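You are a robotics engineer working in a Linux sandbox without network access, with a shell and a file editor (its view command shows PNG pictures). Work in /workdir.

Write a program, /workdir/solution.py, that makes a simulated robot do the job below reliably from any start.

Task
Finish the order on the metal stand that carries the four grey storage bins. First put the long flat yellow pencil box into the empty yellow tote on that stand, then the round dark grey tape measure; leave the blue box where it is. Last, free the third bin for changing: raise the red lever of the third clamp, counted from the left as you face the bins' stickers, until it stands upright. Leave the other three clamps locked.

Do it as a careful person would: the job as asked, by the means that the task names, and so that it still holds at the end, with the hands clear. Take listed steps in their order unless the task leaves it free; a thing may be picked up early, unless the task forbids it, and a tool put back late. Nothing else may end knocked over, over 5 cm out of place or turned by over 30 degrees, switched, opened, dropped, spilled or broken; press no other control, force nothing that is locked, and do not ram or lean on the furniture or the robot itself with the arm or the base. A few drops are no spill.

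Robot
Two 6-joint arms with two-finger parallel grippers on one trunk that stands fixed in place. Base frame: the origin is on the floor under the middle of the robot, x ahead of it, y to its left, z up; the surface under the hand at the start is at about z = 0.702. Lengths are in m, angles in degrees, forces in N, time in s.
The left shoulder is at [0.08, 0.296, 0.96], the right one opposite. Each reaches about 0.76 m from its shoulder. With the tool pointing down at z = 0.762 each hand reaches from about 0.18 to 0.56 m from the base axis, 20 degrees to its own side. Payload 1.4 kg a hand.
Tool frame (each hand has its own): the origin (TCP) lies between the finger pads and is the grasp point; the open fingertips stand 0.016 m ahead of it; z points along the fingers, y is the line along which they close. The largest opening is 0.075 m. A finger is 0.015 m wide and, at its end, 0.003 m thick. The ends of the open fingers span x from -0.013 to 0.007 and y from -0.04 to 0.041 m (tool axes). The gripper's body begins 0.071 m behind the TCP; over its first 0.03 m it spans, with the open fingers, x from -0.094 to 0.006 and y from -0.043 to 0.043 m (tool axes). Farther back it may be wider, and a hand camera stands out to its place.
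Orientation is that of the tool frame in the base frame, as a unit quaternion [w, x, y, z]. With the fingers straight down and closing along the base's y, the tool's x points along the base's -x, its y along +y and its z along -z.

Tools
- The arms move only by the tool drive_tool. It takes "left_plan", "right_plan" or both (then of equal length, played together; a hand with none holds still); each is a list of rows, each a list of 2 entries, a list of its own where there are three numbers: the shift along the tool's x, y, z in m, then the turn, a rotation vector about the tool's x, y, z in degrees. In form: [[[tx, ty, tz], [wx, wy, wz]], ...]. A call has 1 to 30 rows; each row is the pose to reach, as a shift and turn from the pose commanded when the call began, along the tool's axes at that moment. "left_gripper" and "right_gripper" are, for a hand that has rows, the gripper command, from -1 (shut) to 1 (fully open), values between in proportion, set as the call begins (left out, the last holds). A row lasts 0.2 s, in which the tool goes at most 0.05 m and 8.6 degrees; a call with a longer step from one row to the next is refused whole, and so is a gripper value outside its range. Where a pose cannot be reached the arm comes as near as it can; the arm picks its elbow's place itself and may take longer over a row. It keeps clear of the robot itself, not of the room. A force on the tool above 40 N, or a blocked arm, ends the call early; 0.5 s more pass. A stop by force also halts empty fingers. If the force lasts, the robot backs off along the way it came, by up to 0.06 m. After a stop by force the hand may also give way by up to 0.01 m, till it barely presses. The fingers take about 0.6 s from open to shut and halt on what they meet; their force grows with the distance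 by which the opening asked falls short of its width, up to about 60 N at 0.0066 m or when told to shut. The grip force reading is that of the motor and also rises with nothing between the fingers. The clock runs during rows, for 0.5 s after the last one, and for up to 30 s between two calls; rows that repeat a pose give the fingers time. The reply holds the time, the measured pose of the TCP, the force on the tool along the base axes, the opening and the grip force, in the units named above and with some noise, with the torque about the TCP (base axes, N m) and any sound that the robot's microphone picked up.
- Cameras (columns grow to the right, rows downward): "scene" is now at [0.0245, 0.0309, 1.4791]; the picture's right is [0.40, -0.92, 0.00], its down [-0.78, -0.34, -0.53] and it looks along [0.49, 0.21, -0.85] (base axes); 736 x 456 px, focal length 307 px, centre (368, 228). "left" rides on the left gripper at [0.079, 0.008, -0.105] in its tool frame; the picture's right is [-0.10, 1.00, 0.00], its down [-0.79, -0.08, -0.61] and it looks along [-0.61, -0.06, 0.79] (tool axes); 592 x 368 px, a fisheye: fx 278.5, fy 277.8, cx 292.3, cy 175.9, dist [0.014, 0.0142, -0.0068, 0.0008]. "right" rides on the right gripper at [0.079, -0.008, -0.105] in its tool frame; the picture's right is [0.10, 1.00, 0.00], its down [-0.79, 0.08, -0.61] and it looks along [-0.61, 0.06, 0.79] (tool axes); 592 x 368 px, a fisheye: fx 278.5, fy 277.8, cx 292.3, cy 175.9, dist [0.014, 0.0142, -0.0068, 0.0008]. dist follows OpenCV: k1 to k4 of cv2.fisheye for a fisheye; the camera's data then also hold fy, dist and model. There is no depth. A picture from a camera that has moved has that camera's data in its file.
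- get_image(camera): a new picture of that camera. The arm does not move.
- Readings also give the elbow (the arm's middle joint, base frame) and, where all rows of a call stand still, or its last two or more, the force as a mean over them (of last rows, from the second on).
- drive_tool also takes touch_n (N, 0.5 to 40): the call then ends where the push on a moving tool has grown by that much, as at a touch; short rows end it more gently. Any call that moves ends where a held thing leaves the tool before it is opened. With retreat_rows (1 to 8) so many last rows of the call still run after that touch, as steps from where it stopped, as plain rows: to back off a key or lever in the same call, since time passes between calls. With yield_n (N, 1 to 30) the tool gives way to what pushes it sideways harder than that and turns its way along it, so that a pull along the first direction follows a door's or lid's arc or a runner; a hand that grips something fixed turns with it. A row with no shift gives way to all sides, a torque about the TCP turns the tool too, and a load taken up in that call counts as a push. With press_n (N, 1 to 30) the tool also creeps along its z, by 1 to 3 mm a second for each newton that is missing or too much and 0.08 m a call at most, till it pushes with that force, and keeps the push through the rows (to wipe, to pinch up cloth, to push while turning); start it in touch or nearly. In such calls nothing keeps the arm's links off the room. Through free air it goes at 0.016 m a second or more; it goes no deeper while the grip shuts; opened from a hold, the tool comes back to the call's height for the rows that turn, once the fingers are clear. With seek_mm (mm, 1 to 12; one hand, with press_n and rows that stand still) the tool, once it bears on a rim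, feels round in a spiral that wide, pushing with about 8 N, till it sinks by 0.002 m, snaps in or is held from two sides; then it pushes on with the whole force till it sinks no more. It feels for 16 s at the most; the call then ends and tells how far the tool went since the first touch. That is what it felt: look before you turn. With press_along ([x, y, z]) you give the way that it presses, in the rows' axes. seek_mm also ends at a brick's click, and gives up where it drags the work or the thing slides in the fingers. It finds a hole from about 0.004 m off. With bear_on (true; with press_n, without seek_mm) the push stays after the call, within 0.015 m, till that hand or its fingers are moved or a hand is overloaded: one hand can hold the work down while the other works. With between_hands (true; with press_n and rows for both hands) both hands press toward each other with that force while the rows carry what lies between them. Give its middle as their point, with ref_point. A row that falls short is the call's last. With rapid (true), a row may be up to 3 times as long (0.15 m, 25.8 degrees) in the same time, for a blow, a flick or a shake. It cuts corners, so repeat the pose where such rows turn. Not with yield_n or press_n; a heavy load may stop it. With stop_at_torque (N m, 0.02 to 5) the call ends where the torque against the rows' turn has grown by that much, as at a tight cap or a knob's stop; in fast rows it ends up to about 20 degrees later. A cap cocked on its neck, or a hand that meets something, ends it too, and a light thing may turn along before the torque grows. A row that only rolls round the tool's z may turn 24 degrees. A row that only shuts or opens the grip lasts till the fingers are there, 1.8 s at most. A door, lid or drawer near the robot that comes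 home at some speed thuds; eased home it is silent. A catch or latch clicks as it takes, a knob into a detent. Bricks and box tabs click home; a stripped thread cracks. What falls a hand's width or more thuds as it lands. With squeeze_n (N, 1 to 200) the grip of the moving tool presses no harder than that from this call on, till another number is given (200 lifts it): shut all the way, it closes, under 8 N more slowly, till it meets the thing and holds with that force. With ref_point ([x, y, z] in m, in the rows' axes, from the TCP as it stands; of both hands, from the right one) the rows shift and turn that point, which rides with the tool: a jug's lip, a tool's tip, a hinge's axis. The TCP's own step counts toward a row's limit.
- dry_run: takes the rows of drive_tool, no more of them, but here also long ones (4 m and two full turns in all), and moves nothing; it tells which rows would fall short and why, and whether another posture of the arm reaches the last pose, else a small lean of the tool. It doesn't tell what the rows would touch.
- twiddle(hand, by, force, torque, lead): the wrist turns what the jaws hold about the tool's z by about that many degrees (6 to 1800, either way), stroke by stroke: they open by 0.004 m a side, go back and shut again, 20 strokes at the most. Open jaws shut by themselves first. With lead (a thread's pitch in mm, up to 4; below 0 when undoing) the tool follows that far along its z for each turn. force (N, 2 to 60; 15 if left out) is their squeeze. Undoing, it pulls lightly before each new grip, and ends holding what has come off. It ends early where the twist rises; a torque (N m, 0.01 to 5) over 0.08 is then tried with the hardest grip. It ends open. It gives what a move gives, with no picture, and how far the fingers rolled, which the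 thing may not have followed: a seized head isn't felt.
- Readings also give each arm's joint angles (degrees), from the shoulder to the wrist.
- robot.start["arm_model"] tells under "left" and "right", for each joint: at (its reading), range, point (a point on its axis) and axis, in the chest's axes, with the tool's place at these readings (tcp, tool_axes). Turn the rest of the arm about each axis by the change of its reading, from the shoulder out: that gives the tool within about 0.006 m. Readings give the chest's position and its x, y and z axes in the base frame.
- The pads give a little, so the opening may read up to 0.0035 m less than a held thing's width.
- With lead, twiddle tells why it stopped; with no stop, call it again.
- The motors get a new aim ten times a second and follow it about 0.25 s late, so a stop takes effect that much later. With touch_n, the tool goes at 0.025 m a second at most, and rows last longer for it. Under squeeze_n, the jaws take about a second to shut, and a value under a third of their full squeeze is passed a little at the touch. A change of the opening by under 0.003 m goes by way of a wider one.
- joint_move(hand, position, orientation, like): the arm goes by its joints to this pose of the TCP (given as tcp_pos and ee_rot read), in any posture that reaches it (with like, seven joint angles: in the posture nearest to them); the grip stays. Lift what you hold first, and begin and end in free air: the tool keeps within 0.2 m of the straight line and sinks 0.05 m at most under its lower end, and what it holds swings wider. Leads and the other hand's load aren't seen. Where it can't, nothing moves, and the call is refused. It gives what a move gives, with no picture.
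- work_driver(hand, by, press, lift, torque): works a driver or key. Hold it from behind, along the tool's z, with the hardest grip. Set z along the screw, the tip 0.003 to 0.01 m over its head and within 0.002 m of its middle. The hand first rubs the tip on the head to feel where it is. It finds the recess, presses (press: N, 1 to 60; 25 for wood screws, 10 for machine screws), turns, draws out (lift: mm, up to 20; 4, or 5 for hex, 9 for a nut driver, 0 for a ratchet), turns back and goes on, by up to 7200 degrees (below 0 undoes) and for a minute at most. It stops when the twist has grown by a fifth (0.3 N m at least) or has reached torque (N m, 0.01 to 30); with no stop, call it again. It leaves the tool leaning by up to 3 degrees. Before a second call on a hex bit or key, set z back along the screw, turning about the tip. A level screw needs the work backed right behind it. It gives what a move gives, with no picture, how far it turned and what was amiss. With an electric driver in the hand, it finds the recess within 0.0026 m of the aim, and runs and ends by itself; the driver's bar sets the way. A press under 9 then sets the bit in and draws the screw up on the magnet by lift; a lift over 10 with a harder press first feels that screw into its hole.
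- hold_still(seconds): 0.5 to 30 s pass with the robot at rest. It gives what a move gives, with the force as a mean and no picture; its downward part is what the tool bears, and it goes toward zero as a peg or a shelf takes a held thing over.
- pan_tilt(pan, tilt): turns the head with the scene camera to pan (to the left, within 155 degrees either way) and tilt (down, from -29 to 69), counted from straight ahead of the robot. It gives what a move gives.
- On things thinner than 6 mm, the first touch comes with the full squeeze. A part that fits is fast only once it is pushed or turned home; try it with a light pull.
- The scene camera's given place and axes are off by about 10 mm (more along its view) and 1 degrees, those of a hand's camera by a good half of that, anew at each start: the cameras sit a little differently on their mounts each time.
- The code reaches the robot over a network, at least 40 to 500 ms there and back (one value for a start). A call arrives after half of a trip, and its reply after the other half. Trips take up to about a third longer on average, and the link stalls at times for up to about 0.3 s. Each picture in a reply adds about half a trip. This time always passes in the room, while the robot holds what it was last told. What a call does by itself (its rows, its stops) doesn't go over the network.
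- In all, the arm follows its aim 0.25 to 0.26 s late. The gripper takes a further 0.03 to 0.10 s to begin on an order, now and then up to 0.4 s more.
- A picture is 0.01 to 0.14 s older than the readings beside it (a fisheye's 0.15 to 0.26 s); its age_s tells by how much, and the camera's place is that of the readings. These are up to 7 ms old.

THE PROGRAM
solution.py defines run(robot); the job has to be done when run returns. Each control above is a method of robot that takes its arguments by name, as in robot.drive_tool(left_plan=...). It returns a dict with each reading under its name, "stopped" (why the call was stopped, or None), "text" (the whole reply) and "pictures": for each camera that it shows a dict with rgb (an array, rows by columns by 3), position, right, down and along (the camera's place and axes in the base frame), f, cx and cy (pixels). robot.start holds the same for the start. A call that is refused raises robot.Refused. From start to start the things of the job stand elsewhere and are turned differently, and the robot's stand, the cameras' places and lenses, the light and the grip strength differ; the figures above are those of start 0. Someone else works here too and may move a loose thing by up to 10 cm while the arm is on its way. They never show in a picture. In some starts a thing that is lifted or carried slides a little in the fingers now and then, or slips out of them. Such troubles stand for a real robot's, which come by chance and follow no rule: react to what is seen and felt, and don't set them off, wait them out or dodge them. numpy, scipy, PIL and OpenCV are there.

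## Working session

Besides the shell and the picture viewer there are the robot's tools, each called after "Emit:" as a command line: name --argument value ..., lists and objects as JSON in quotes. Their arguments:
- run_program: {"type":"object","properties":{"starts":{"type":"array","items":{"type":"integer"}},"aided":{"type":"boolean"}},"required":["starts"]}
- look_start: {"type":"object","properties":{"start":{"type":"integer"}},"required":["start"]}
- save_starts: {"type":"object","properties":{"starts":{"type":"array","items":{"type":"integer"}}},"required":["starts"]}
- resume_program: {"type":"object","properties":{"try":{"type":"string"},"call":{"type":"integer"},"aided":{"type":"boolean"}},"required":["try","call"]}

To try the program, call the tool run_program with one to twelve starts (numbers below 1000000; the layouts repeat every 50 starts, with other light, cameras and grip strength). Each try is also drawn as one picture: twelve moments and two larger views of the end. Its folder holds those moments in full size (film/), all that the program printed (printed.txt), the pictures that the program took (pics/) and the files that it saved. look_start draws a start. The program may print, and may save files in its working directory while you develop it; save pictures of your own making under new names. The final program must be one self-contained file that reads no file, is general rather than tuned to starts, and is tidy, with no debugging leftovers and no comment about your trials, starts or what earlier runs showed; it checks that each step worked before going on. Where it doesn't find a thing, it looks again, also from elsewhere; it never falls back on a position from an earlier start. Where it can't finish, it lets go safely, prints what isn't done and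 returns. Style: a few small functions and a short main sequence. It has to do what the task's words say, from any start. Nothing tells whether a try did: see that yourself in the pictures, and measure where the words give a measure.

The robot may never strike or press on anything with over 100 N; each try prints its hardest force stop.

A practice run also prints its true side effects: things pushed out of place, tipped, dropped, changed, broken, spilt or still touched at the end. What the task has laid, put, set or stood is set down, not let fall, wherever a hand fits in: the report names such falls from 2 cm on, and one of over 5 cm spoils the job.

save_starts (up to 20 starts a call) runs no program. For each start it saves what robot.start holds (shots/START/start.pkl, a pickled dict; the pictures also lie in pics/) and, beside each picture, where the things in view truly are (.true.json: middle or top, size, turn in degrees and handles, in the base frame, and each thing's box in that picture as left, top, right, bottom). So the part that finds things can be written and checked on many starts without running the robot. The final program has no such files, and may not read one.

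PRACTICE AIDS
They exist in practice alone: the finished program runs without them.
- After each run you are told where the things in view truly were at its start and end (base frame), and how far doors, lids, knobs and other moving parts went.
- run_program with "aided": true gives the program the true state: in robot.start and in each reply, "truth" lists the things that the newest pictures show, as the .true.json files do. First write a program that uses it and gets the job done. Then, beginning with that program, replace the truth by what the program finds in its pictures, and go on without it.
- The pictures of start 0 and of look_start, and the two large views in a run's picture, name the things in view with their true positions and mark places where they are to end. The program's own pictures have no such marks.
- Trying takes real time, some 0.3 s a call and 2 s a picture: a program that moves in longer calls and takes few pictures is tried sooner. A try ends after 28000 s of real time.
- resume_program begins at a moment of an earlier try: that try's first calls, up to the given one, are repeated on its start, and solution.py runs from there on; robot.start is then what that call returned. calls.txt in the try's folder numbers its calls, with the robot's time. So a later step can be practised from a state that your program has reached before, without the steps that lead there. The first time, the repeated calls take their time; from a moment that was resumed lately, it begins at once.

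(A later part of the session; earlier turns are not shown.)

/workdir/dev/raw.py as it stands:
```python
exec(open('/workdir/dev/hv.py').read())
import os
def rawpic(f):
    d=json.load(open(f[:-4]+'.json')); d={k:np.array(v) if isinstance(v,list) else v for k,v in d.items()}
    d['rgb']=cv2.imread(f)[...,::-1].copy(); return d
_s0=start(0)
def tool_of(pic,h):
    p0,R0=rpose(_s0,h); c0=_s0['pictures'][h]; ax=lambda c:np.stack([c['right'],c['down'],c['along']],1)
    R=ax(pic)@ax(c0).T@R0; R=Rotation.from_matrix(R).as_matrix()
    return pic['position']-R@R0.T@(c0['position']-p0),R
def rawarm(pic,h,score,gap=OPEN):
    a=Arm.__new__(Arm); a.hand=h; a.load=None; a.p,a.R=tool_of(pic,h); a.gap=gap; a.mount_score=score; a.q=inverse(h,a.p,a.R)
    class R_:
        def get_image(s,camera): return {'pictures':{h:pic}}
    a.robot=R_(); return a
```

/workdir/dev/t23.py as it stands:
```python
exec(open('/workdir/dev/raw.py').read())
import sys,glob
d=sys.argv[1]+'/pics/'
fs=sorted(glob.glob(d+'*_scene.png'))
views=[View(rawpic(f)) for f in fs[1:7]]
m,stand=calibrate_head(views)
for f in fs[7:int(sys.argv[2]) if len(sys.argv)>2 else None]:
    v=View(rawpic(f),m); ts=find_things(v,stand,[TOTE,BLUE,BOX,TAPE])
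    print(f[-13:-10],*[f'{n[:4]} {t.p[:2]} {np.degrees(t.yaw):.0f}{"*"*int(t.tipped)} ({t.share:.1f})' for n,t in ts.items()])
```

```bash
cd /workdir && awk '$2>235 && $2<380 {printf "%s:%s:%s  ", $1,$2,substr($4,1,5)}' runs/070_start376/calls.txt; echo; ls runs/070_start376/pics | grep png | tr '\n' ' '; echo; cat dev/spy.py; cat dev/hands.py; cat runs/070_start376/printed.txt
```

```text
142:235.5:drive  143:236.5:drive  144:237.4:drive  145:238.3:drive  146:239.2:drive  147:240.1:drive  148:241.0:drive  149:243.1:drive  150:243.3:get_i  151:248.4:drive  152:252.5:drive  153:253.4:joint  154:254.6:pan_t  155:254.8:get_i  156:256.3:pan_t  157:256.5:get_i  158:258.4:pan_t  159:258.6:get_i  160:260.1:pan_t  161:260.3:get_i  162:264.4:drive  163:268.4:drive  164:268.6:get_i  165:271.5:drive  166:272.5:drive  167:273.6:drive  168:274.5:drive  169:276.4:drive  170:277.4:drive  171:279.4:drive  172:283.5:drive  173:284.5:joint  174:285.6:pan_t  175:285.8:get_i  176:287.3:pan_t  177:287.5:get_i  178:291.5:drive  179:296.8:drive  180:297.0:get_i  181:299.6:drive  182:300.6:drive  183:302.2:drive  184:303.1:drive  185:303.3:get_i  186:304.7:drive  187:306.2:drive  188:307.2:drive  189:308.1:drive  190:309.6:drive  191:310.6:drive  192:311.5:drive  193:313.5:drive  194:314.4:drive  195:316.1:drive  196:321.6:drive  197:322.5:joint  198:323.7:pan_t  199:323.9:get_i  200:325.4:pan_t  201:325.6:get_i  202:329.7:drive  203:333.6:drive  204:333.8:get_i  205:336.6:drive  206:337.5:drive  207:338.4:drive  208:339.4:drive  209:339.6:get_i  210:341.0:drive  211:341.9:drive  212:342.8:drive  213:343.7:drive  214:344.6:drive  215:346.5:drive  216:349.4:drive  217:351.2:drive  218:352.4:pan_t  219:352.6:get_i  220:358.7:drive  221:360.2:drive  222:361.1:drive  223:362.0:drive  224:362.9:drive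  225:363.8:drive  226:364.7:drive  227:365.6:drive  228:366.9:drive  229:368.9:drive  230:369.0:get_i  231:375.4:drive  232:376.3:joint  233:377.5:pan_t  234:377.7:get_i  235:379.1:pan_t  236:379.4:get_i  
000_left.png 000_right.png 000_scene.png 008_scene.png 010_scene.png 012_scene.png 014_scene.png 016_scene.png 018_scene.png 020_scene.png 025_right.png 028_right.png 045_scene.png 061_right.png 066_scene.png 071_right.png 077_right.png 092_scene.png 096_right.png 099_right.png 113_scene.png 126_right.png 131_scene.png 136_left.png 141_left.png 159_scene.png 162_scene.png 175_left.png 181_scene.png 183_scene.png 185_scene.png 187_scene.png 190_right.png 202_scene.png 204_scene.png 207_right.png 213_right.png 228_scene.png 230_scene.png 233_right.png 238_right.png 249_scene.png 260_right.png 265_scene.png 267_scene.png 271_left.png 273_left.png 288_scene.png 291_scene.png 306_left.png 311_scene.png 313_scene.png 315_scene.png 317_scene.png 320_right.png 325_right.png 


import pickle,time,traceback,builtins
OUT=[]; LOG=[]; ST={'T':{},'last':None,'tag':''}
def print(*a):
    OUT.append('%5.0f '%ST['last']['time_s']+' '.join(map(str,a)))
    if str(a[0]).startswith(('Setback','Not done','The job')): builtins.print(*a)
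np.set_printoptions(precision=3,suppress=True,linewidth=170)
TN={BOX:BOX,TAPE:TAPE,BLUE:'stationery box',TOTE:'spare tote'}
class Spy:
    def __init__(s,r): s.r=r; s.start=r.start; s.Refused=r.Refused; ST['last']=r.start; s.see(r.start)
    def see(s,rep):
        for t in rep.get('truth',[]): ST['T'][t['name']]=t
    def __getattr__(s,n):
        def f(**k):
            rep=getattr(s.r,n)(**k); s.see(rep)
            if 'left_tcp_pos' in rep: ST['last']=rep
            ex=[l for l in rep['text'].split('\n') if not l.startswith(('left_','right_','chest','head','time_s','taken')) and 'joints allow' not in l and not l.startswith('stops so far')]
            if ex and n in('drive_tool','joint_move'): print('   !',ex)
            if n=='drive_tool':
                h=[a for a in k if a.endswith('plan')][0][:-5]; F=np.array(rep[h+'_ft_force'])
                if norm(F)>22: print('   force',F,[x.name for x in traceback.extract_stack()][-6:-2])
            if n=='get_image':
                tag='/'.join(x.name for x in traceback.extract_stack() if x.name in('get_bearings','survey','tote_stays','extra','pick','set_down','raise_lever','look_at','look_in_tote','calibrate','lever_is_up'))
                LOG.append(dict(tag=tag+' '+ST['tag'],cam=k['camera'],pic=rep['pictures'][k['camera']],T=dict(ST['T']),last={a:b for a,b in ST['last'].items() if a not in('pictures','truth')}))
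            return rep
        return f
_locate=locate
_fit=fit
def fit(view,*a):
    t=_fit(view,*a); view.share=max(view.share,t.share); return t
def locate(view,guesses,*a,**k):
    view.share=0; t=_locate(view,guesses,*a,**k)
    if guesses:
        n=guesses[0].name; tr=ST['T'].get(TN.get(n)); o=f'  #{len(LOG)-1} {LOG[-1]["cam"][0]} {n[:4]} {view.share:.2f}'; odd=t is None
        if t is not None and tr:
            d=(t.p-tr['centre'])*1000; dy=(np.degrees(t.yaw)-tr['yaw']+90)%180-90; odd=norm(d)>9 or abs(dy)>7
            o+=f' d{d.round()} {dy:.0f}'+'*'*int(t.tipped)+f' true {tr["centre"]} {tr["yaw"]} {tr["tilt"]}'
        elif t is not None: o+=f' at {t.p} {np.degrees(t.yaw):.0f} up {-t.R[2,0]:.2f}'+'*'*int(t.tipped)
        if odd or view.bend is not None: print(o+(' NONE' if t is None else ''))
    return t
_plan=plan_move
def plan_move(*a):
    t0=time.process_time(); m=_plan(*a); ST['tag']=m.thing.name
    print('MOVE',m.thing.name,m.hand,'cost %.1f'%m.cost,'shift',m.grip_p[0,0],'lean %.0f bank %.0f'%(np.degrees(np.arcsin(m.grip_R[0,0,2])),np.degrees(m.origin[4])),'from',m.origin[:2],'to',m.goal[:3],'TOTE' if a[1].in_tote(m.goal) else '','%.0fs'%(time.process_time()-t0)); return m
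_jaws=Arm.jaws
def jaws(s,g,*a):
    _jaws(s,g,*a)
    if g==0: print('  gap',s.gap,'grip',ST['last'][s.hand+'_grip_force'],'z %.3f'%s.p[2],'lag',((s.p-forward(s.hand,s.aim)[0])*1000).round())
Arm.jaws=jaws
_settle=Arm.settle
def settle(s,goal,*a):
    tr=[]; _d=s.drive; t=forward(s.hand,goal)[0]
    def d(*x): _d(*x); e=(s.p-t)*1000; tr.append('%.0f/%.0f'%(e@np.cross(Z,np.cross(s.R[:,1],Z)),e[2]))
    s.drive=d
    try: return _settle(s,goal,*a)
    finally: del s.drive; print('     settle',traceback.extract_stack()[-2].name,*tr)
Arm.settle=settle
_drive=Arm.drive
def drive(s,path,pace=.035):
    if pace!=.01 or traceback.extract_stack()[-2].name!='raise_lever': return _drive(s,path,pace)
    sc=ST['job'].scene
    try: return _drive(s,path,pace)
    finally: s.robot.get_image(camera=s.hand); print('  HEAVE',s.hand[0],np.degrees(path[1]).round(),(sc.stand.local(s.p+FINGERTIP*s.R[:,2])*1000).round(),np.degrees(s.q).round(),ST['T']['third clamp lever']['now'])
Arm.drive=drive
_ji=Job.__init__
def ji(s,r): ST['job']=s; _ji(s,r)
Job.__init__=ji
_anchor=Arm.anchor
def anchor(s):
    t=forward(s.hand,s.aim)[0]; a=s.p-t; _anchor(s); print('     anchor',(a*1000).round(),((s.p-t)*1000).round())
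Arm.anchor=anchor
_sh=sight_handle
def sight_handle(arm,pivot):
    h,a=_sh(arm,pivot); print('  HANDLE',(h*1000).round(),'%.0f'%np.degrees(a),'true',ST['T']['third clamp lever']['now']); return h,a
_ts=tote_stays
def tote_stays(job):
    r=_ts(job)
    for a in job.arms.values():
        if a.load:
            tr=ST['T'][TN[a.load.name]]; print('     load',((tr['centre']-a.p)@a.R*1000-a.load.p*1000).round(),'tilt',tr['tilt'])
    return r
_run=run
def run(real):
    try: _run(Spy(real))
    finally: open('out.txt','w').write('\n'.join(OUT)+'\n'); pickle.dump(LOG,open('log.pkl','wb')); pickle.dump(PL,open('plays.pkl','wb'))
_pp=plan_push
def plan_push(t,s):
    t0=time.process_time(); h,p=_pp(t,s); print('PUSH',h,t.p,*forward(h,p)[0],forward(h,p)[1][0,:,2],'%.1fs'%(time.process_time()-t0)); return h,p
_run1=run
def run(real):
    for c in ('left','right','scene'):
        if c not in real.start.setdefault('pictures',{}):
            r=real.get_image(camera=c); real.start['pictures'][c]=r['pictures'][c]; real.start['truth']=real.start.get('truth',[])+r['truth']
    _run1(real)

PL=[]; _play=Arm.play
def play(s,post,**o):
    a,q=s.aim,s.q
    try: _play(s,post,**o)
    finally: PL.append(dict(hand=s.hand,aim0=a,q0=q,rows=post,q=s.q,load=bool(s.load),F=ST['last'][s.hand+'_ft_force'],stop=ST['last']['stopped'],t=ST['last']['time_s'],by=[(x.name,x.lineno) for x in traceback.extract_stack()][-6:-1]))
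Arm.play=play

_cal=calibrate_head
def calibrate_head(v):
    m,s=_cal(v); print('CAL',len(v),s and 'third clamp lever' in ST['T'] and ((s.p-ST['T']['third clamp lever']['pivot'])*1000).round(1),s and round(np.degrees(s.yaw),2)); return m,s
import glob,cv2,numpy as np,sys
ims=[]
for r in sys.argv[1:]:
    for f in sorted(glob.glob(f'/workdir/runs/{r}/pics/*t.png'))[2:]:
        im=cv2.resize(cv2.imread(f),(213,133),interpolation=cv2.INTER_AREA); cv2.putText(im,r[-3:]+' '+f.split('/')[-1][:5],(4,14),0,.45,(0,255,255)); ims.append(im)
    while len(ims)%6: ims.append(0*ims[0])
cv2.imwrite('/tmp/a.png',np.vstack([np.hstack(ims[i:i+6]) for i in range(0,len(ims),6)]))
Setback: stopped in row 1 (right hand): the force on the tool passed its limit at 40 N (the readings are from after the stop); the commanded pose is now the measured one
Setback: stopped in row 5 (right hand): the force on the tool passed its limit at 40 N (the readings are from after the stop); the commanded pose is now the measured one
Setback: stopped in row 1 (right hand): the force on the tool passed its limit at 40 N (the readings are from after the stop); the commanded pose is now the measured one
Setback: stopped in row 6 (right hand): the force on the tool passed its limit at 40 N (the readings are from after the stop); the commanded pose is now the measured one
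Setback: stopped in row 1 (right hand): the force on the tool passed its limit at 40 N (the readings are from after the stop); the commanded pose is now the measured one
The job is done.
```

```bash
cd /workdir && cat src/a_head.py src/b_plan.py
```

```text
"""Packs the pencil box and the tape measure into the tote, then opens the third clamp.

The head camera finds everything roughly and the hand cameras guide the last centimetres.
Where no one arm reaches both an item and the tote's floor, one hand sets the item down
at a spot on the stand that both reach, and the other takes it on from there.
"""
from dataclasses import dataclass, field, replace
from itertools import permutations, product

import cv2
import numpy as np
from scipy.ndimage import map_coordinates
from scipy.optimize import least_squares, minimize
from scipy.spatial.transform import Rotation

X, Y, Z = np.eye(3)
BOX, TAPE, BLUE, TOTE, HANDLE = "pencil box", "tape measure", "blue box", "tote", "red handle"

# The stand and the things on it (m).
TOP = 0.702
HALF_SIZE = {BOX: (0.09, 0.03, 0.0125), TAPE: (0.035, 0.016, 0.0335),
             BLUE: (0.05, 0.035, 0.0225), TOTE: (0.121, 0.176, 0.12), HANDLE: (0.032, 0.011, 0.006)}
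TOTE_TAPER, TOTE_CORNER, TOTE_FLOOR = 0.022, 0.03, 0.005
PIVOT_HEIGHT, CLAMP_PITCH = 0.028, 0.48
OUTER_HANDLES = np.array([(-0.0765, 0.95, 0.018), (-0.0765, -0.484, 0.018)])  # in the stand's frame
PIVOT_TO_EDGE, PIVOT_TO_BINS, BIN_HEIGHT = 0.38, 0.095, 0.31
LEVER_REST, UPRIGHT, HANDLE_RADIUS = np.radians(12.6), np.radians(75), 0.08
# The fingertips' way: degrees up; m along the lever, under it and past its middle. They first lift
# straight up, since the soft wrist would else slide in toward the pivot, then sweep the whole arc.
LEVER_LIFT = [(0, 0.085, 0.022, 0.012), (10, 0.085, 0.009, 0.012), (30, 0.103, 0.009, 0.012),
              (46, 0.139, 0.009, 0.012)]
LEVER_SWEEP = [(22, 0.09, 0.009, 0.012), (44, 0.088, 0.009, 0.01), (66, 0.08, 0.009, 0.008),
               (88, 0.08, 0.009, 0.006)]

# The arms (m, rad). Joints: swing, shoulder, elbow, wrist pitch, wrist yaw, roll.
SIDE = {"left": 1, "right": -1}
SHOULDER, UPPER, FORE, WRIST, HAND, CRANK = 0.02, 0.264, 0.2522, 0.074, 0.1664, 0.044
BEND = np.radians(13.76)
LOW, HIGH = np.radians([[-140, -30, 28, -83, -80, -113], [140, 112, 165, 83, 80, 113]])
STRETCHED = np.radians(45)  # with the elbow straighter than this, the arm is unsteady
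LEANING = np.radians([0, 24, 55, 78, 0, 0])  # a posture that frees the head's view to the sides
OVERRUN = 0.06  # how far a correction may go past these limits
NUDGE = 1e-5
NUDGES = np.vstack([np.zeros(6), NUDGE * np.eye(6)])  # for slopes by the joint angles
OPEN, FINGERTIP = 0.075, 0.016
FINGER = np.array([(-41.2, 0, -35), (-26.3, 0, -12), (-15.7, 0, 4), (-4.6, 0, 16), (7, 0, 16), (7, 2.4, 16),
                   (7, 7.3, -10.9), (7, 23.4, -49.3), (7, 23.4, -66)]) / 1000  # outline for the hand camera
HAND_CAMERA = np.array([0.079, 0, -0.105])
CRUISE = TOP + 0.33  # a height of the tool that clears the tote
REACH = 0.74  # over the stand's top, from an arm's base
PLATE, PLATE_HALF = np.array([(0.045, 0, 0.88), (0.11, 0.415, 0.015)])  # which carries the arms
SQUEEZE = {BOX: 24, TAPE: 40}  # N; the box is of card
SLIDE = 0.04  # how far a load may slide toward the fingertips unnoticed
TUMBLE = 0.17  # how far a thing that slips out of the fingers may roll
PUSH = 0.07  # how far a thing that cannot be gripped where it lies is pushed
ROOM = 0.045  # clearance beyond which a pose counts as quite free
EXTRA_CARRY = 3.0  # cost of one more pick and set-down, as against that of tight clearances
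ON_STAND = (0.05, 0.05, 1e-4, 1e-4, 1e-4, 0.5)  # how far off a guessed pose may be (m, rad)
BY_HAND = (0.02, 0.02, 0.012, 0.05, 0.05, 0.1)


class Setback(Exception):
    """A step did not work out; the job may go on after a fresh look."""


@dataclass
class Thing:
    """A loose thing: its middle, its axes (x the long one, z up) and half its size along them."""
    name: str
    p: np.ndarray
    R: np.ndarray
    half: np.ndarray
    share: float = 0.0  # how much of its outline showed in the picture

    @property
    def yaw(self):
        return np.arctan2(self.R[1, 0], self.R[0, 0])

    @property
    def tipped(self):
        return self.half[2] != HALF_SIZE[self.name][2]


class Stand:
    """The stand's frame: its origin is the third lever's pivot, its x points to the bins."""

    def __init__(self, x, y, yaw):
        self.p, self.yaw, self.R = np.array([x, y, TOP + PIVOT_HEIGHT]), yaw, turn("Z", yaw)

    def at(self, local):
        return self.p + local @ self.R.T

    def local(self, points):
        return (points - self.p) @ self.R

    def from_edge(self, points):
        return self.local(points)[..., 0] + PIVOT_TO_EDGE

    def side_of(self, hand):
        """1 if that arm stands to the left of the third lever, else -1."""
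        return 1 if self.local(arm_base(hand))[1] > 0 else -1


@dataclass
class Scene:
    """What is known of the stand, the tote and the small things."""
    stand: Stand = None
    tote: Thing = None
    items: dict = field(default_factory=dict)
    mishaps: list = field(default_factory=list)  # postures at which a pick or a set-down failed

    def without(self, name):
        return replace(self, items={n: t for n, t in self.items.items() if n != name})

    def in_tote(self, place):
        return outside_tote(place[:3], self.tote) < 0


# ---------------------------------------------------------------- geometry

def turn(axes, *angles):
    """Rotation matrices from turns about the named moving axes."""
    angles = np.stack(np.broadcast_arrays(*angles), -1)
    return Rotation.from_euler(axes, angles.reshape(-1, len(axes))).as_matrix().reshape(
        angles.shape[:-1] + (3, 3))


def grid(*ranges):
    return np.array(list(product(*ranges)), float)


def apply(R, v):
    return np.einsum("...ij,...j->...i", R, v)


def dot(a, b):
    return (a * b).sum(-1)


def norm(v):
    return np.sqrt(dot(v, v))


BALL = np.vstack([np.eye(3), -np.eye(3), grid(*[(-0.58, 0.58)] * 3)])


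def resting(name, x, y, yaw):
    half = np.array(HALF_SIZE[name])
    return Thing(name, np.array([x, y, TOP + half[2]]), turn("Z", yaw), half)


def lever_point(stand, angle, radius, under=0.0):
    """A point so far along the lever and so far under it, the lever raised by this angle."""
    local = -np.multiply.outer(radius, X) - np.multiply.outer(under, Z)
    return stand.at(apply(turn("Y", angle + LEVER_REST), local))


def handle_at(stand, angle=0.0):
    return Thing(HANDLE, lever_point(stand, angle, HANDLE_RADIUS), turn("ZY", stand.yaw, angle + LEVER_REST),
                 np.array(HALF_SIZE[HANDLE]))


def arm_base(hand):
    return np.array([0.06, 0.3 * SIDE[hand], 0.96])


def forward(hand, q):
    """Tool position, tool axes and the centres of balls that cover the forearm and wrist."""
    swing, shoulder, elbow, pitch, yaw, roll = np.moveaxis(q, -1, 0)[..., None]
    out = np.cos(swing) * X + np.sin(swing) * Y

    def way(angle):
        return out * np.sin(angle) + Z * np.cos(angle)

    link, under = way(shoulder + elbow + pitch), way(shoulder + elbow + pitch + np.pi / 2)
    knuckle = (arm_base(hand) + SHOULDER * out + UPPER * way(shoulder)
               + FORE * way(shoulder + elbow - BEND))
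    wrist = knuckle + WRIST * link
    z = link * np.cos(yaw) + np.cross(Z, out) * np.sin(yaw)
    x = under * np.cos(roll) + np.cross(z, under) * np.sin(roll)
    balls = [knuckle - back * way(shoulder + elbow) for back in (0.2, 0.15, 0.1, 0.05, 0)]
    balls += [wrist, wrist - 0.06 * under, knuckle - 0.04 * under + 0.02 * link]
    return wrist + HAND * z + CRANK * x, np.stack([x, np.cross(z, x), z], -1), np.stack(balls, -2)


ARM_RADII = [0.032, 0.03, 0.03, 0.03, 0.042, 0.035, 0.04, 0.035]


def inverse(hand, p, R):
    """Joint angles for tool poses; a pose out of reach gives angles beyond the limits."""
    x, z = R[..., 0], R[..., 2]
    wrist = p - HAND * z - CRANK * x - arm_base(hand)
    swing = np.arctan2(wrist[..., 1], wrist[..., 0])
    out = np.cos(swing)[..., None] * X + np.sin(swing)[..., None] * Y
    slope = np.arctan2(dot(z, out), z[..., 2]) % (2 * np.pi)
    u = dot(wrist, out) - SHOULDER - WRIST * np.sin(slope)
    v = wrist[..., 2] - WRIST * np.cos(slope)
    fold = np.arccos(np.clip((u * u + v * v - UPPER ** 2 - FORE ** 2) / (2 * UPPER * FORE), -1, 1))
    shoulder = np.arctan2(u, v) - np.arctan2(FORE * np.sin(fold), UPPER + FORE * np.cos(fold))
    under = out * np.cos(slope)[..., None] - Z * np.sin(slope)[..., None]
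    yaw = np.arcsin(np.clip(dot(z, np.cross(Z, out)), -1, 1))
    roll = np.arctan2(dot(x, np.cross(z, under)), dot(x, under))
    return np.stack([swing, shoulder, fold + BEND, slope - shoulder - fold - BEND, yaw, roll], -1)


def reachable(q, spare=0.0):
    return ((q >= LOW + spare) & (q <= HIGH - spare)).all(-1)


def limited(q):
    return np.clip(q, LOW - OVERRUN, HIGH + OVERRUN)


def shifted(hand, q, by):
    """Joint angles that put the tool so far from where these angles put it."""
    p, R, _ = forward(hand, q)
    return limited(inverse(hand, p + by, R))


def hand_balls(gap):
    """Balls (x, y, z, radius) in the tool frame that cover the gripper at this opening."""
    balls = [(0.088, 0, -0.117, 0.022), (0.05, 0, -0.12, 0.016), (0.01, 0, -0.12, 0.022),
             (-0.044, 0, -0.11, 0.033), (-0.078, 0, -0.08, 0.016)]
    for side in (-1, 1):
        y = side * gap / 2
        balls += [(-0.003, y, 0.01, 0.006), (-0.012, y, -0.018, 0.014), (-0.03, y, -0.045, 0.02)]
        balls += [(x, side * max(gap / 2 + 0.014, 0.032), -0.066, 0.012) for x in (-0.082, -0.003)]
    return np.array(balls)


def thing_balls(thing):
    """Balls that fill a thing, in the frame that its pose is given in."""
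    radius = thing.half.min()
    along = np.linspace(-1, 1, int(thing.half[0] / 0.016) + 1)
    inner = np.unique(grid(along, (-1, 1), (-1, 1)) * (thing.half - radius), axis=0)
    return np.c_[thing.p + inner @ thing.R.T, np.full(len(inner), radius)]


def box_distance(local, half):
    beyond = np.abs(local) - half
    return norm(np.maximum(beyond, 0)) + np.minimum(beyond.max(-1), 0)


def outside_tote(points, tote):
    """Level distance from the tote's wall, below zero within it."""
    inset = np.clip(1 - (points[..., 2:] - TOP) / (2 * tote.half[2]), 0, 1) * TOTE_TAPER
    local = ((points - tote.p) @ tote.R)[..., :2]
    return box_distance(local, tote.half[:2] - inset - TOTE_CORNER) - TOTE_CORNER


def clearance(points, radii, scene):
    """Free room round the balls of one body, which has to be on one side of the tote's wall.

    Room to low things, which are passed slowly, counts double.
    """
    x, y, z = np.moveaxis(scene.stand.local(points) + PIVOT_HEIGHT * Z, -1, 0)
    wall, over = outside_tote(points, scene.tote), z - 2 * scene.tote.half[2]
    side = np.sign(np.take_along_axis(wall, z.argmin(-1)[..., None], -1))
    tote = np.where(over > 0, np.hypot(wall, over), np.maximum(side * wall, over))
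    bins = np.maximum(PIVOT_TO_BINS - x, z - BIN_HEIGHT)
    beside = (y + CLAMP_PITCH / 2) % CLAMP_PITCH - CLAMP_PITCH / 2
    low = [box_distance(np.stack([x, beside, z], -1), (0.11, 0.015, 0.06))]
    low += [box_distance((points - t.p) @ t.R, t.half) for t in scene.items.values()]
    plate = box_distance(np.maximum(points - PLATE, (-np.inf, -np.inf, 0)), PLATE_HALF)  # and all under it
    return np.minimum(np.min([tote, bins, plate], 0) - radii, 2 * (np.min(low, 0) - radii))


def body(hand, q, balls):
    """Centres and radii of the arm's balls and of the given ones, which ride with the tool."""
    p, R, arm = forward(hand, q)
    riding = p[..., None, :] + balls[:, :3] @ np.swapaxes(R, -1, -2)
    return np.concatenate([arm, riding], -2), np.r_[ARM_RADII, balls[:, 3]]


def crowding(room):
    """The cost of having only so much clearance."""
    return np.where(room > 0.003, (np.maximum(ROOM - room, 0) / 0.02) ** 3, np.inf)


def strain(q):
    """The cost of a posture's nearly straight elbow."""
    return (np.maximum(STRETCHED - q[..., 2], 0) / 0.12) ** 2


def brink(places, stand):
    """The cost of holding a thing where it could tumble off the stand."""
    return (np.maximum(TUMBLE - stand.from_edge(places), 0) / 0.07) ** 2


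# ---------------------------------------------------------------- planning

def densify(path, step=0.04):
    """The same joint path in steps of at most so many radians."""
    legs = [np.linspace(a, b, int(np.abs(b - a).max() / step) + 2)[1:]
            for a, b in zip(path[:-1], path[1:])]
    return np.vstack([path[0], *legs])


def resample(path, along, at):
    return np.stack([np.interp(at, along, joint) for joint in path.T], -1)


def reach(hand, p, R):
    """Joint angles for a tool pose, the tool leaning outward as far as the arm needs."""
    swing = inverse(hand, p, R)[0]
    options = inverse(hand, p, turn("ZYZ", swing, -np.radians(np.arange(0, 70, 0.5)), -swing) @ R)
    excess = np.maximum(np.maximum(options - HIGH, LOW - options), 0)[:, :5].sum(1)
    return limited(options[excess.argmin()])


def climb(hand, q, height):
    """Joint path straight up to a height."""
    p, R, _ = forward(hand, q)
    return [q] + [reach(hand, np.r_[p[:2], z], R) for z in np.arange(height, p[2] + 0.003, -0.02)[::-1]]


def resting_posture(hand, aside):
    """A posture out of the head's sight of a stand that lies so many degrees toward this arm's side."""
    return np.radians([(70 + np.clip(aside, 0, 65)) * SIDE[hand], 5, 85, 65, 0, 0])


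def waiting_posture(hand, stand):
    """A posture to one side that keeps a load over the stand."""
    across = stand.local(arm_base(hand))[1] + 0.15 * SIDE[hand]
    p = stand.at(np.array([0.14 - PIVOT_TO_EDGE, across, CRUISE - stand.p[2]]))
    return reach(hand, p, turn("ZY", stand.yaw, np.radians(160)))


def lookout(hand, place):
    """A posture high over the stand from which the hand's camera looks down on this place."""
    way = place - arm_base(hand)
    q = np.radians(grid((-20, -10, 0, 10, 20), range(-20, 56, 5), range(32, 120, 5), (60, 70, 80),
                        (-25, 0, 25), (-100, -50, 0, 50, 100)))
    q[:, 0] += np.arctan2(way[1], way[0])
    p, R, _ = forward(hand, q)
    sight = place - p - apply(R, HAND_CAMERA)
    off_centre = (dot(sight, R[..., 0]) / norm(sight) + 0.4) ** 2 + (dot(sight, R[..., 1]) / norm(sight)) ** 4
    return q[(off_centre + 30 * (p[:, 2] - CRUISE) ** 2 + 10 * norm(sight[:, :2]) ** 2).argmin()]


def travel_room(hand, q, balls, scene):
    points, radii = body(hand, q, balls)
    return np.minimum(clearance(points, radii, scene), 1.5 * (points[..., 2] - radii - TOP))


def relax(hand, path, balls, scene, laden):
    """Shortens a joint path while pushing it away from the obstacles, and a load from the stand's edge."""
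    along = np.r_[0, np.cumsum(norm(np.diff(forward(hand, path)[0], axis=0)) + 0.002)]
    path = resample(path, along, np.linspace(0, along[-1], int(along[-1] / 0.025) + 4))
    weight, unit = np.array([12, 12, 8, 4, 4, 1.2]), 0.05

    def cost(flat):
        q = flat.reshape(-1, 6) * unit
        nudged = q + NUDGES[:, None]
        lack = np.maximum(ROOM + 0.01 - travel_room(hand, nudged, balls, scene), 0)
        near = ((lack / 0.03) ** 3).sum(-1) + 0.15 * laden * brink(forward(hand, nudged)[0], scene.stand)
        steps = np.diff(np.vstack([path[0], q, path[-1]]), axis=0)
        slope = (near[1:] - near[0]).T / NUDGE - 2 * weight * np.diff(steps, axis=0)
        return near[0].sum() + (weight * steps ** 2).sum(), slope.ravel() * unit

    best = minimize(cost, path[1:-1].ravel() / unit, jac=True, method="L-BFGS-B",
                    bounds=list(zip(LOW / unit, HIGH / unit)) * (len(path) - 2), options={"maxiter": 60})
    return densify(np.vstack([path[0], best.x.reshape(-1, 6) * unit, path[-1]]))


def route(hand, start, goal, balls, scene, laden):
    """A clear joint path: low and direct if there is known to be room, else over the tote's rim."""
    if not scene.tote:
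        return climb(hand, start, CRUISE) + [goal]

    def spare(path):
        room = travel_room(hand, path, balls, scene).min(-1)
        return room.min() - min(room[0], room[-1], 0.03)

    paths = []
    for height in (0, TOP + 0.18, TOP + 0.38):
        paths.append(densify(climb(hand, start, height) + climb(hand, goal, height)[::-1]))
        paths.append(relax(hand, paths[-1], balls, scene, laden))
        if spare(paths[-1]) > -0.004:
            return paths[-1]
    best = max(paths, key=spare)
    if spare(best) < -0.02:
        raise Setback("no clear way for the arm")
    return best


def grips_for(thing):
    """Ways to hold a thing from above: tool positions and axes in its frame, and their costs."""
    shifts = (-0.04, -0.02, 0, 0.02, 0.04) if thing.half[0] > 0.06 else (0,)
    shift, lean = grid(shifts, np.radians(range(-35, 36, 7))).T
    cost = (shift / 0.025) ** 2 + (lean / 0.6) ** 2
    return shift[:, None] * X + 0.005 * Z, turn("Y", np.pi + lean), cost


def release_gap(thing):
    return min(2 * thing.half[1] + 0.016, OPEN)


def tips_below(R, gap):
    """How far the lower fingertip hangs under the grasp point."""
    return np.abs(R[..., 2, :]) @ (0.007, gap / 2, FINGERTIP)


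def holding_poses(thing, spots, grip_p, grip_R):
    """Tool poses (grips by spots) that hold the thing at spots (x, y, floor, yaw, bank, cost)."""
    axes = turn("ZX", spots[:, 3], spots[:, 4])
    p = spots[:, :3] + thing.half[2] * Z + apply(axes, grip_p[:, None])
    R = axes @ grip_R[:, None]
    too_low = np.maximum(spots[:, 2] + tips_below(R, release_gap(thing)) + 0.001 - p[..., 2], 0)
    return p + too_low[..., None] * axes[..., 2], R


def spot_costs(hand, thing, spots, grip_p, grip_R, gap, scene):
    """How hard it is to hold the thing with each grip at each spot; infinite if impossible."""
    p, R = holding_poses(thing, spots, grip_p, grip_R)
    q = inverse(hand, p, R)
    able = reachable(q, 0.07)
    points, radii = body(hand, q[able], hand_balls(gap))
    above = np.where(radii > 0.01, 3 * (points[..., 2] - radii - TOP), 1)
    cost = np.full(able.shape, np.inf)
    cost[able] = crowding(np.minimum(clearance(points, radii, scene), above).min(-1))
    cost += strain(q)
    return cost + spots[:, 5] + sum(1.5 * np.exp(-(norm(q - bad) / 0.15) ** 2) for bad in scene.mishaps)


def footprints(thing, spots):
    """The thing's balls as it rests at each spot."""
    balls = thing_balls(replace(thing, p=thing.half[2] * Z, R=np.eye(3)))
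    return spots[:, None, :3] + apply(turn("Z", spots[:, 3])[:, None], balls[:, :3]), balls[:, 3]


def free_spots(thing, spots, scene):
    """Those spots at which the thing has room, the cramped ones at a higher cost."""
    spots[:, 5] += crowding(clearance(*footprints(thing, spots), scene).min(-1) + 0.005)
    return spots[np.isfinite(spots[:, 5])]


def pick_spots(thing):
    """Where the thing lies, with the twists and banks that the closing jaws can take up."""
    twists, steepest = ((-0.35, 0, 0.35), 0.55) if thing.half[1] < 0.02 else ((0,), 0.32)
    flip, twist, bank = grid((0, np.pi), twists, np.linspace(-steepest, steepest, 15)).T
    cost = (twist / 0.2) ** 2 + (2.5 * bank / steepest) ** 2
    return np.c_[np.tile(thing.p - thing.half[2] * Z, (len(cost), 1)), thing.yaw + flip + twist, bank, cost]


def varied(thing, spots):
    """The spots also half a turn round, and with the thing banked a little."""
    flip, bank = grid((0, np.pi), (-0.12, 0, 0.12)).T
    change = np.c_[np.zeros((len(flip), 3)), flip, bank, (bank * thing.half[2] / 0.0025) ** 2]
    return (spots + change[:, None]).reshape(-1, 6)


def least_by_spot(cost):
    """The least cost at each spot, out of the costs of all grips at the varied spots."""
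    return np.min(np.split(cost.min(0), 6), 0)


def tote_spots(thing, scene):
    """Free spots on the tote's floor, and at a higher cost on the pencil box if that lies there."""
    x, y, yaw = grid(np.linspace(-0.06, 0.06, 9), np.linspace(-0.1, 0.1, 9),
                     np.radians(range(0, 180, 15))).T
    places = scene.tote.p[:2] + np.c_[x, y] @ scene.tote.R[:2, :2].T
    spots = [np.c_[places, 0 * x + TOP + TOTE_FLOOR, scene.tote.yaw + yaw, 0 * x, 0 * x]]
    box = scene.items.get(BOX)
    if box and scene.in_tote(box.p) and not box.tipped:
        spots += [np.r_[box.p + box.R @ (along, 0, box.half[2] + 0.002), box.yaw + twist, 0, 2 + abs(twist)]
                  for along, twist in grid(np.linspace(-0.05, 0.05, 5), np.radians(range(-90, 90, 15)))]
    return free_spots(thing, np.vstack(spots), scene)


def leave_room(thing, spots, later, scene):
    """Adds to each spot in the tote the cost of setting a later thing down beside it."""
    others = tote_spots(later, scene)
    grip_p, grip_R, grip_cost = grips_for(later)
    cost = [spot_costs(hand, later, varied(later, others), grip_p, grip_R, release_gap(later), scene)
            + grip_cost[:, None] for hand in SIDE]
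    cost = least_by_spot(np.vstack(cost))
    others, cost = others[cost < 10], cost[cost < 10]
    points, radii = footprints(replace(later, half=later.half + 0.012 * Y), others)
    for spot in spots:
        local = ((points - spot[:3]) @ turn("Z", spot[3]))[..., :2]
        room = (box_distance(local, thing.half[:2]) - radii).min(-1)
        spot[5] += (cost + crowding(2 * room)).min(initial=12)
    return spots


def stand_spots(thing, hands, scene):
    """Free spots on the front of the stand's top, in the head's sight and in these hands' reach."""
    spots = grid(np.arange(0.05, 0.2, 0.02) - PIVOT_TO_EDGE, np.arange(-0.5, 0.7, 0.025), [-PIVOT_HEIGHT],
                 scene.stand.yaw + np.radians(range(0, 180, 20)), [0], [0])
    spots[:, :3] = scene.stand.at(spots[:, :3])
    for hand in hands:
        spots = spots[norm(spots[:, :2] - arm_base(hand)[:2]) < REACH]
    points, radii = footprints(thing, spots)
    spots[:, 5] = (norm(spots[:, :2] - thing.p[:2]) + (thing.name == TAPE) * brink(spots[:, :3], scene.stand)
                   + 0.5 * crowding((scene.stand.from_edge(points) - radii).min(-1) - 0.005))
    in_sight = box_distance((points - PLATE)[..., :2], 1.4 * PLATE_HALF[:2]) > 0.03
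    return free_spots(thing, spots[(in_sight & (outside_tote(points, scene.tote) > 0)).all(-1)], scene)


def relay_spots(thing, taker, goals, scene):
    """Spots on the stand from which the taker's hand can bring the thing on, even if it is laid amiss."""
    spots = stand_spots(thing, SIDE, scene)
    grip_p, grip_R, cost = grips_for(thing)
    cost = cost + spot_costs(taker, thing, goals, grip_p, grip_R, release_gap(thing), scene).min(1)
    picks = [spot_costs(taker, thing, varied(thing, spots + (shift, -shift, 0, twist, 0, 0)),
                        grip_p, grip_R, OPEN, scene) for shift, twist in grid((-0.007, 0.007), (-0.12, 0.12))]
    spots[:, 5] = np.max([least_by_spot(cost[:, None] + pick) for pick in picks], 0) + EXTRA_CARRY
    return varied(thing, spots[np.isfinite(spots[:, 5])])


@dataclass
class Move:
    """One carry: the hand, its grip, and the spots where it picks the thing up and sets it down."""
    thing: Thing
    hand: str
    grip_p: np.ndarray
    grip_R: np.ndarray
    origin: np.ndarray
    goal: np.ndarray
    cost: float

    def pose(self, spot):
        p, R = holding_poses(self.thing, spot[None], self.grip_p, self.grip_R)
        return p[0, 0], R[0, 0]


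def easiest_carry(hand, thing, goals, scene):
    grip_p, grip_R, grip_cost = grips_for(thing)
    origins = pick_spots(thing)
    pick = spot_costs(hand, thing, origins, grip_p, grip_R, OPEN, scene)
    place = spot_costs(hand, thing, goals, grip_p, grip_R, release_gap(thing), scene)
    total = grip_cost + pick.min(1) + place.min(1, initial=np.inf)
    g = total.argmin()
    goal = goals[place[g].argmin()] if len(goals) else None
    return Move(thing, hand, grip_p[[g]], grip_R[[g]], origins[pick[g].argmin()], goal, total[g])


def resting_spot(move, scene):
    """A spot on the stand at which to give up a carry."""
    spots = varied(move.thing, stand_spots(move.thing, [move.hand], scene))
    spots = np.vstack([np.r_[move.origin[:5], 10], spots])
    return spots[spot_costs(move.hand, move.thing, spots, move.grip_p, move.grip_R, OPEN, scene).argmin()]


def toward_tote(name, scene, later):
    """The easiest carry of a thing into the tote, or else to within the other hand's reach."""
    thing, rest = scene.items[name], scene.without(name)
    goals = tote_spots(thing, rest)
    if later:
        goals = leave_room(thing, goals, resting(later, 0, 0, 0), rest)
    goals = varied(thing, goals)
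    moves = [easiest_carry(hand, thing, goals, rest) for hand in SIDE]
    if all(move.cost > EXTRA_CARRY for move in moves):
        moves += [easiest_carry(giver, thing, relay_spots(thing, taker, goals, rest), rest)
                  for giver, taker in permutations(SIDE)]
    return min(moves, key=lambda move: move.cost)


def plan_move(name, scene, later):
    """The next carry for the named thing; where the later one is in its way, that goes aside."""
    move = toward_tote(name, scene, later)
    if later in scene.items and move.cost > 3 * EXTRA_CARRY:
        freed = toward_tote(name, scene.without(later), later)
        if freed.cost + 1.5 * EXTRA_CARRY < move.cost:
            thing, rest = scene.items[later], scene.without(later)
            spots = stand_spots(thing, ["right"], rest)
            for busy in (freed.origin, freed.goal):
                spots = spots[norm(spots[:, :2] - busy[:2]) > 0.17]
            spots[:, 5] += sum(norm(spots[:, :2] - other.p[:2]) < 0.12 for other in rest.items.values())
            aside = easiest_carry("right", thing, varied(thing, spots), rest)
            if aside.cost + freed.cost + EXTRA_CARRY < move.cost:
                return aside
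    return move


def plan_push(thing, scene):
    """The hand and the two postures between which shut fingertips push a thing into the open."""
    rest, options = scene.without(thing.name), []
    R = turn("ZYZ", *np.radians(grid(range(0, 360, 30), (130, 145, 160, 175), range(0, 360, 30))).T)
    for hand, angle in product(SIDE, np.radians(range(0, 360, 30))):
        way = turn("Z", thing.yaw + angle) @ X
        spots = np.array([np.r_[thing.p[:2] + d * way[:2], TOP, thing.yaw] for d in np.linspace(0, PUSH, 5)])
        points, radii = footprints(thing, spots)
        to_edge = scene.stand.from_edge(points) - radii
        room = np.minimum(clearance(points, radii, rest), to_edge).min(-1)
        if room.min() < min(room[0] - 0.015, 0.01) or to_edge[-1].min() < 0.01:
            continue
        behind = 0.025 + 1 / np.abs(way @ thing.R / thing.half).max()
        tips = np.array([spots[0, :3] - behind * way, spots[-1, :3] - (behind - 0.02) * way]) + 0.008 * Z
        q = inverse(hand, tips[:, None] - FINGERTIP * R[..., 2], R)
        cost = np.where(reachable(q, 0.07).all(0), 2 * R[:, 2, 2] - 50 * min(room[-1], 0.1), np.inf)
        for postures, obstacles in zip(q, (scene, rest)):
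            cost += 0.3 * crowding(clearance(*body(hand, postures, hand_balls(0)), obstacles).min(-1))
        options.append((cost.min() + np.sin(2 * angle) ** 2, hand, q[:, cost.argmin()]))
    cost, hand, path = min(options, key=lambda option: option[0], default=(np.inf, None, None))
    if not np.isfinite(cost):
        raise Setback(f"neither hand gets at the {thing.name}")
    return hand, path


def plan_stroke(hand, scene, deeper):
    """Joint path that takes the shut fingertips under the third lever and up, and its cost."""
    angle, radius, under, across = np.transpose(LEVER_LIFT + LEVER_SWEEP)
    stand, side = scene.stand, scene.stand.side_of(hand)
    tips = lever_point(stand, np.radians(angle), radius, under) - np.outer(across + deeper, side * stand.R @ Y)
    heading, slope, roll = np.radians(grid(range(-5, 86, 5), range(10, 46, 5), range(-135, 136, 15))).T
    R = turn("ZYZ", stand.yaw - side * heading, np.pi / 2 + slope, roll)
    entry = tips[0] - 0.05 * turn("Z", stand.yaw - side * heading) @ X
    awkward = (slope / 0.5) ** 2 + 0.7 * np.cos(heading) ** 2
    total, paths = np.zeros(1), None
    for tip in np.broadcast_arrays(entry, *tips):
        q = inverse(hand, tip - FINGERTIP * R[..., 2], R)
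        able = reachable(q, 0.07)
        q = q[able]
        points, radii = body(hand, q, hand_balls(0))
        far = norm(points - tip[able, None]) > 0.06
        room = np.minimum(clearance(points, radii, scene), 2 * (points[..., 2] - radii - TOP))
        cost = crowding(np.where(far, room, 1).min(-1)) + strain(q) + awkward[able]
        q, cost = q[np.isfinite(cost)], cost[np.isfinite(cost)]
        if not len(q):
            return None, np.inf
        if paths is None:
            total, paths = cost, q[:, None]
            continue
        ways = total + 30 * norm(q[:, None] - paths[:, -1]) ** 2
        total = ways.min(1) + cost
        paths = np.concatenate([paths[ways.argmin(1)], q[:, None]], 1)
    return paths[total.argmin()], total.min()
```

```bash
cd /workdir && python3 - <<'E'
import cv2,numpy as np,json
d='runs/070_start376/pics/'
ims=[cv2.imread(d+n+'.png') for n in ['061_right','190_right','207_right','213_right','233_right','238_right']]
cv2.imwrite('/tmp/a.png',np.vstack([np.hstack(ims[i:i+2]) for i in (0,2,4)]))
E
python3 dev/t23.py runs/070_start376 | cut -c1-150 | head -16; cat src/[a-e]_*.py dev/spy.py > solution.py
```

```text
020 tote [0.593 0.139] 34 (0.7) blue [ 0.519 -0.379] -88 (0.9) penc [ 0.606 -0.221] -25 (0.7) tape [ 0.463 -0.152] -64 (0.8)
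045 tote [0.592 0.139] 34 (0.7) blue [ 0.518 -0.378] -91 (0.5) tape [ 0.565 -0.19 ] -69 (0.5)
066 tote [0.593 0.139] 34 (0.7) blue [ 0.519 -0.379] -88 (0.9) penc [ 0.607 -0.221] -25 (0.7) tape [ 0.532 -0.506] 76 (0.9)
092 tote [0.592 0.139] 34 (0.7) blue [ 0.519 -0.379] -88 (0.9) penc [ 0.604 -0.224] -24 (0.7) tape [ 0.532 -0.506] 76 (0.9)
113 tote [0.593 0.139] 34 (0.7) penc [ 0.624 -0.231] -19 (0.4)
131 tote [0.593 0.139] 34 (0.7) blue [ 0.519 -0.379] -89 (0.9) penc [ 0.462 -0.116] -80 (0.9) tape [ 0.532 -0.506] 76 (0.9)
159 tote [0.596 0.142] 35 (0.5) blue [ 0.519 -0.379] -88 (0.9) penc [ 0.45 -0.11] -81* (0.7) tape [0.421 0.248] -15 (0.6)
162 tote [0.592 0.138] 34 (0.6) blue [ 0.519 -0.379] -88 (0.9) tape [ 0.532 -0.506] 77 (0.9)
181 tote [0.593 0.139] 34 (0.7) blue [ 0.519 -0.379] -88 (0.9) tape [ 0.532 -0.506] 76 (0.9)
183 tote [0.593 0.139] 34 (0.7) blue [ 0.519 -0.379] -88 (0.9) tape [ 0.532 -0.506] 76 (0.9)
185 tote [0.593 0.139] 34 (0.7) blue [ 0.519 -0.379] -89 (0.9) tape [ 0.532 -0.506] 76 (0.9)
187 tote [0.593 0.139] 34 (0.7) blue [ 0.519 -0.379] -88 (0.9) tape [ 0.532 -0.506] 76 (0.9)
202 tote [0.593 0.139] 34 (0.7) blue [ 0.519 -0.379] -88 (0.9) tape [ 0.533 -0.507] 74 (0.9)
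204 tote [0.593 0.139] 34 (0.7) blue [ 0.519 -0.379] -88 (0.9) tape [ 0.533 -0.507] 74 (0.9)
228 tote [0.593 0.139] 34 (0.7) blue [ 0.519 -0.379] -88 (0.9) tape [ 0.533 -0.507] 76 (0.9)
230 tote [0.593 0.139] 34 (0.7) blue [ 0.519 -0.379] -88 (0.9) tape [ 0.533 -0.507] 76 (0.9)
```

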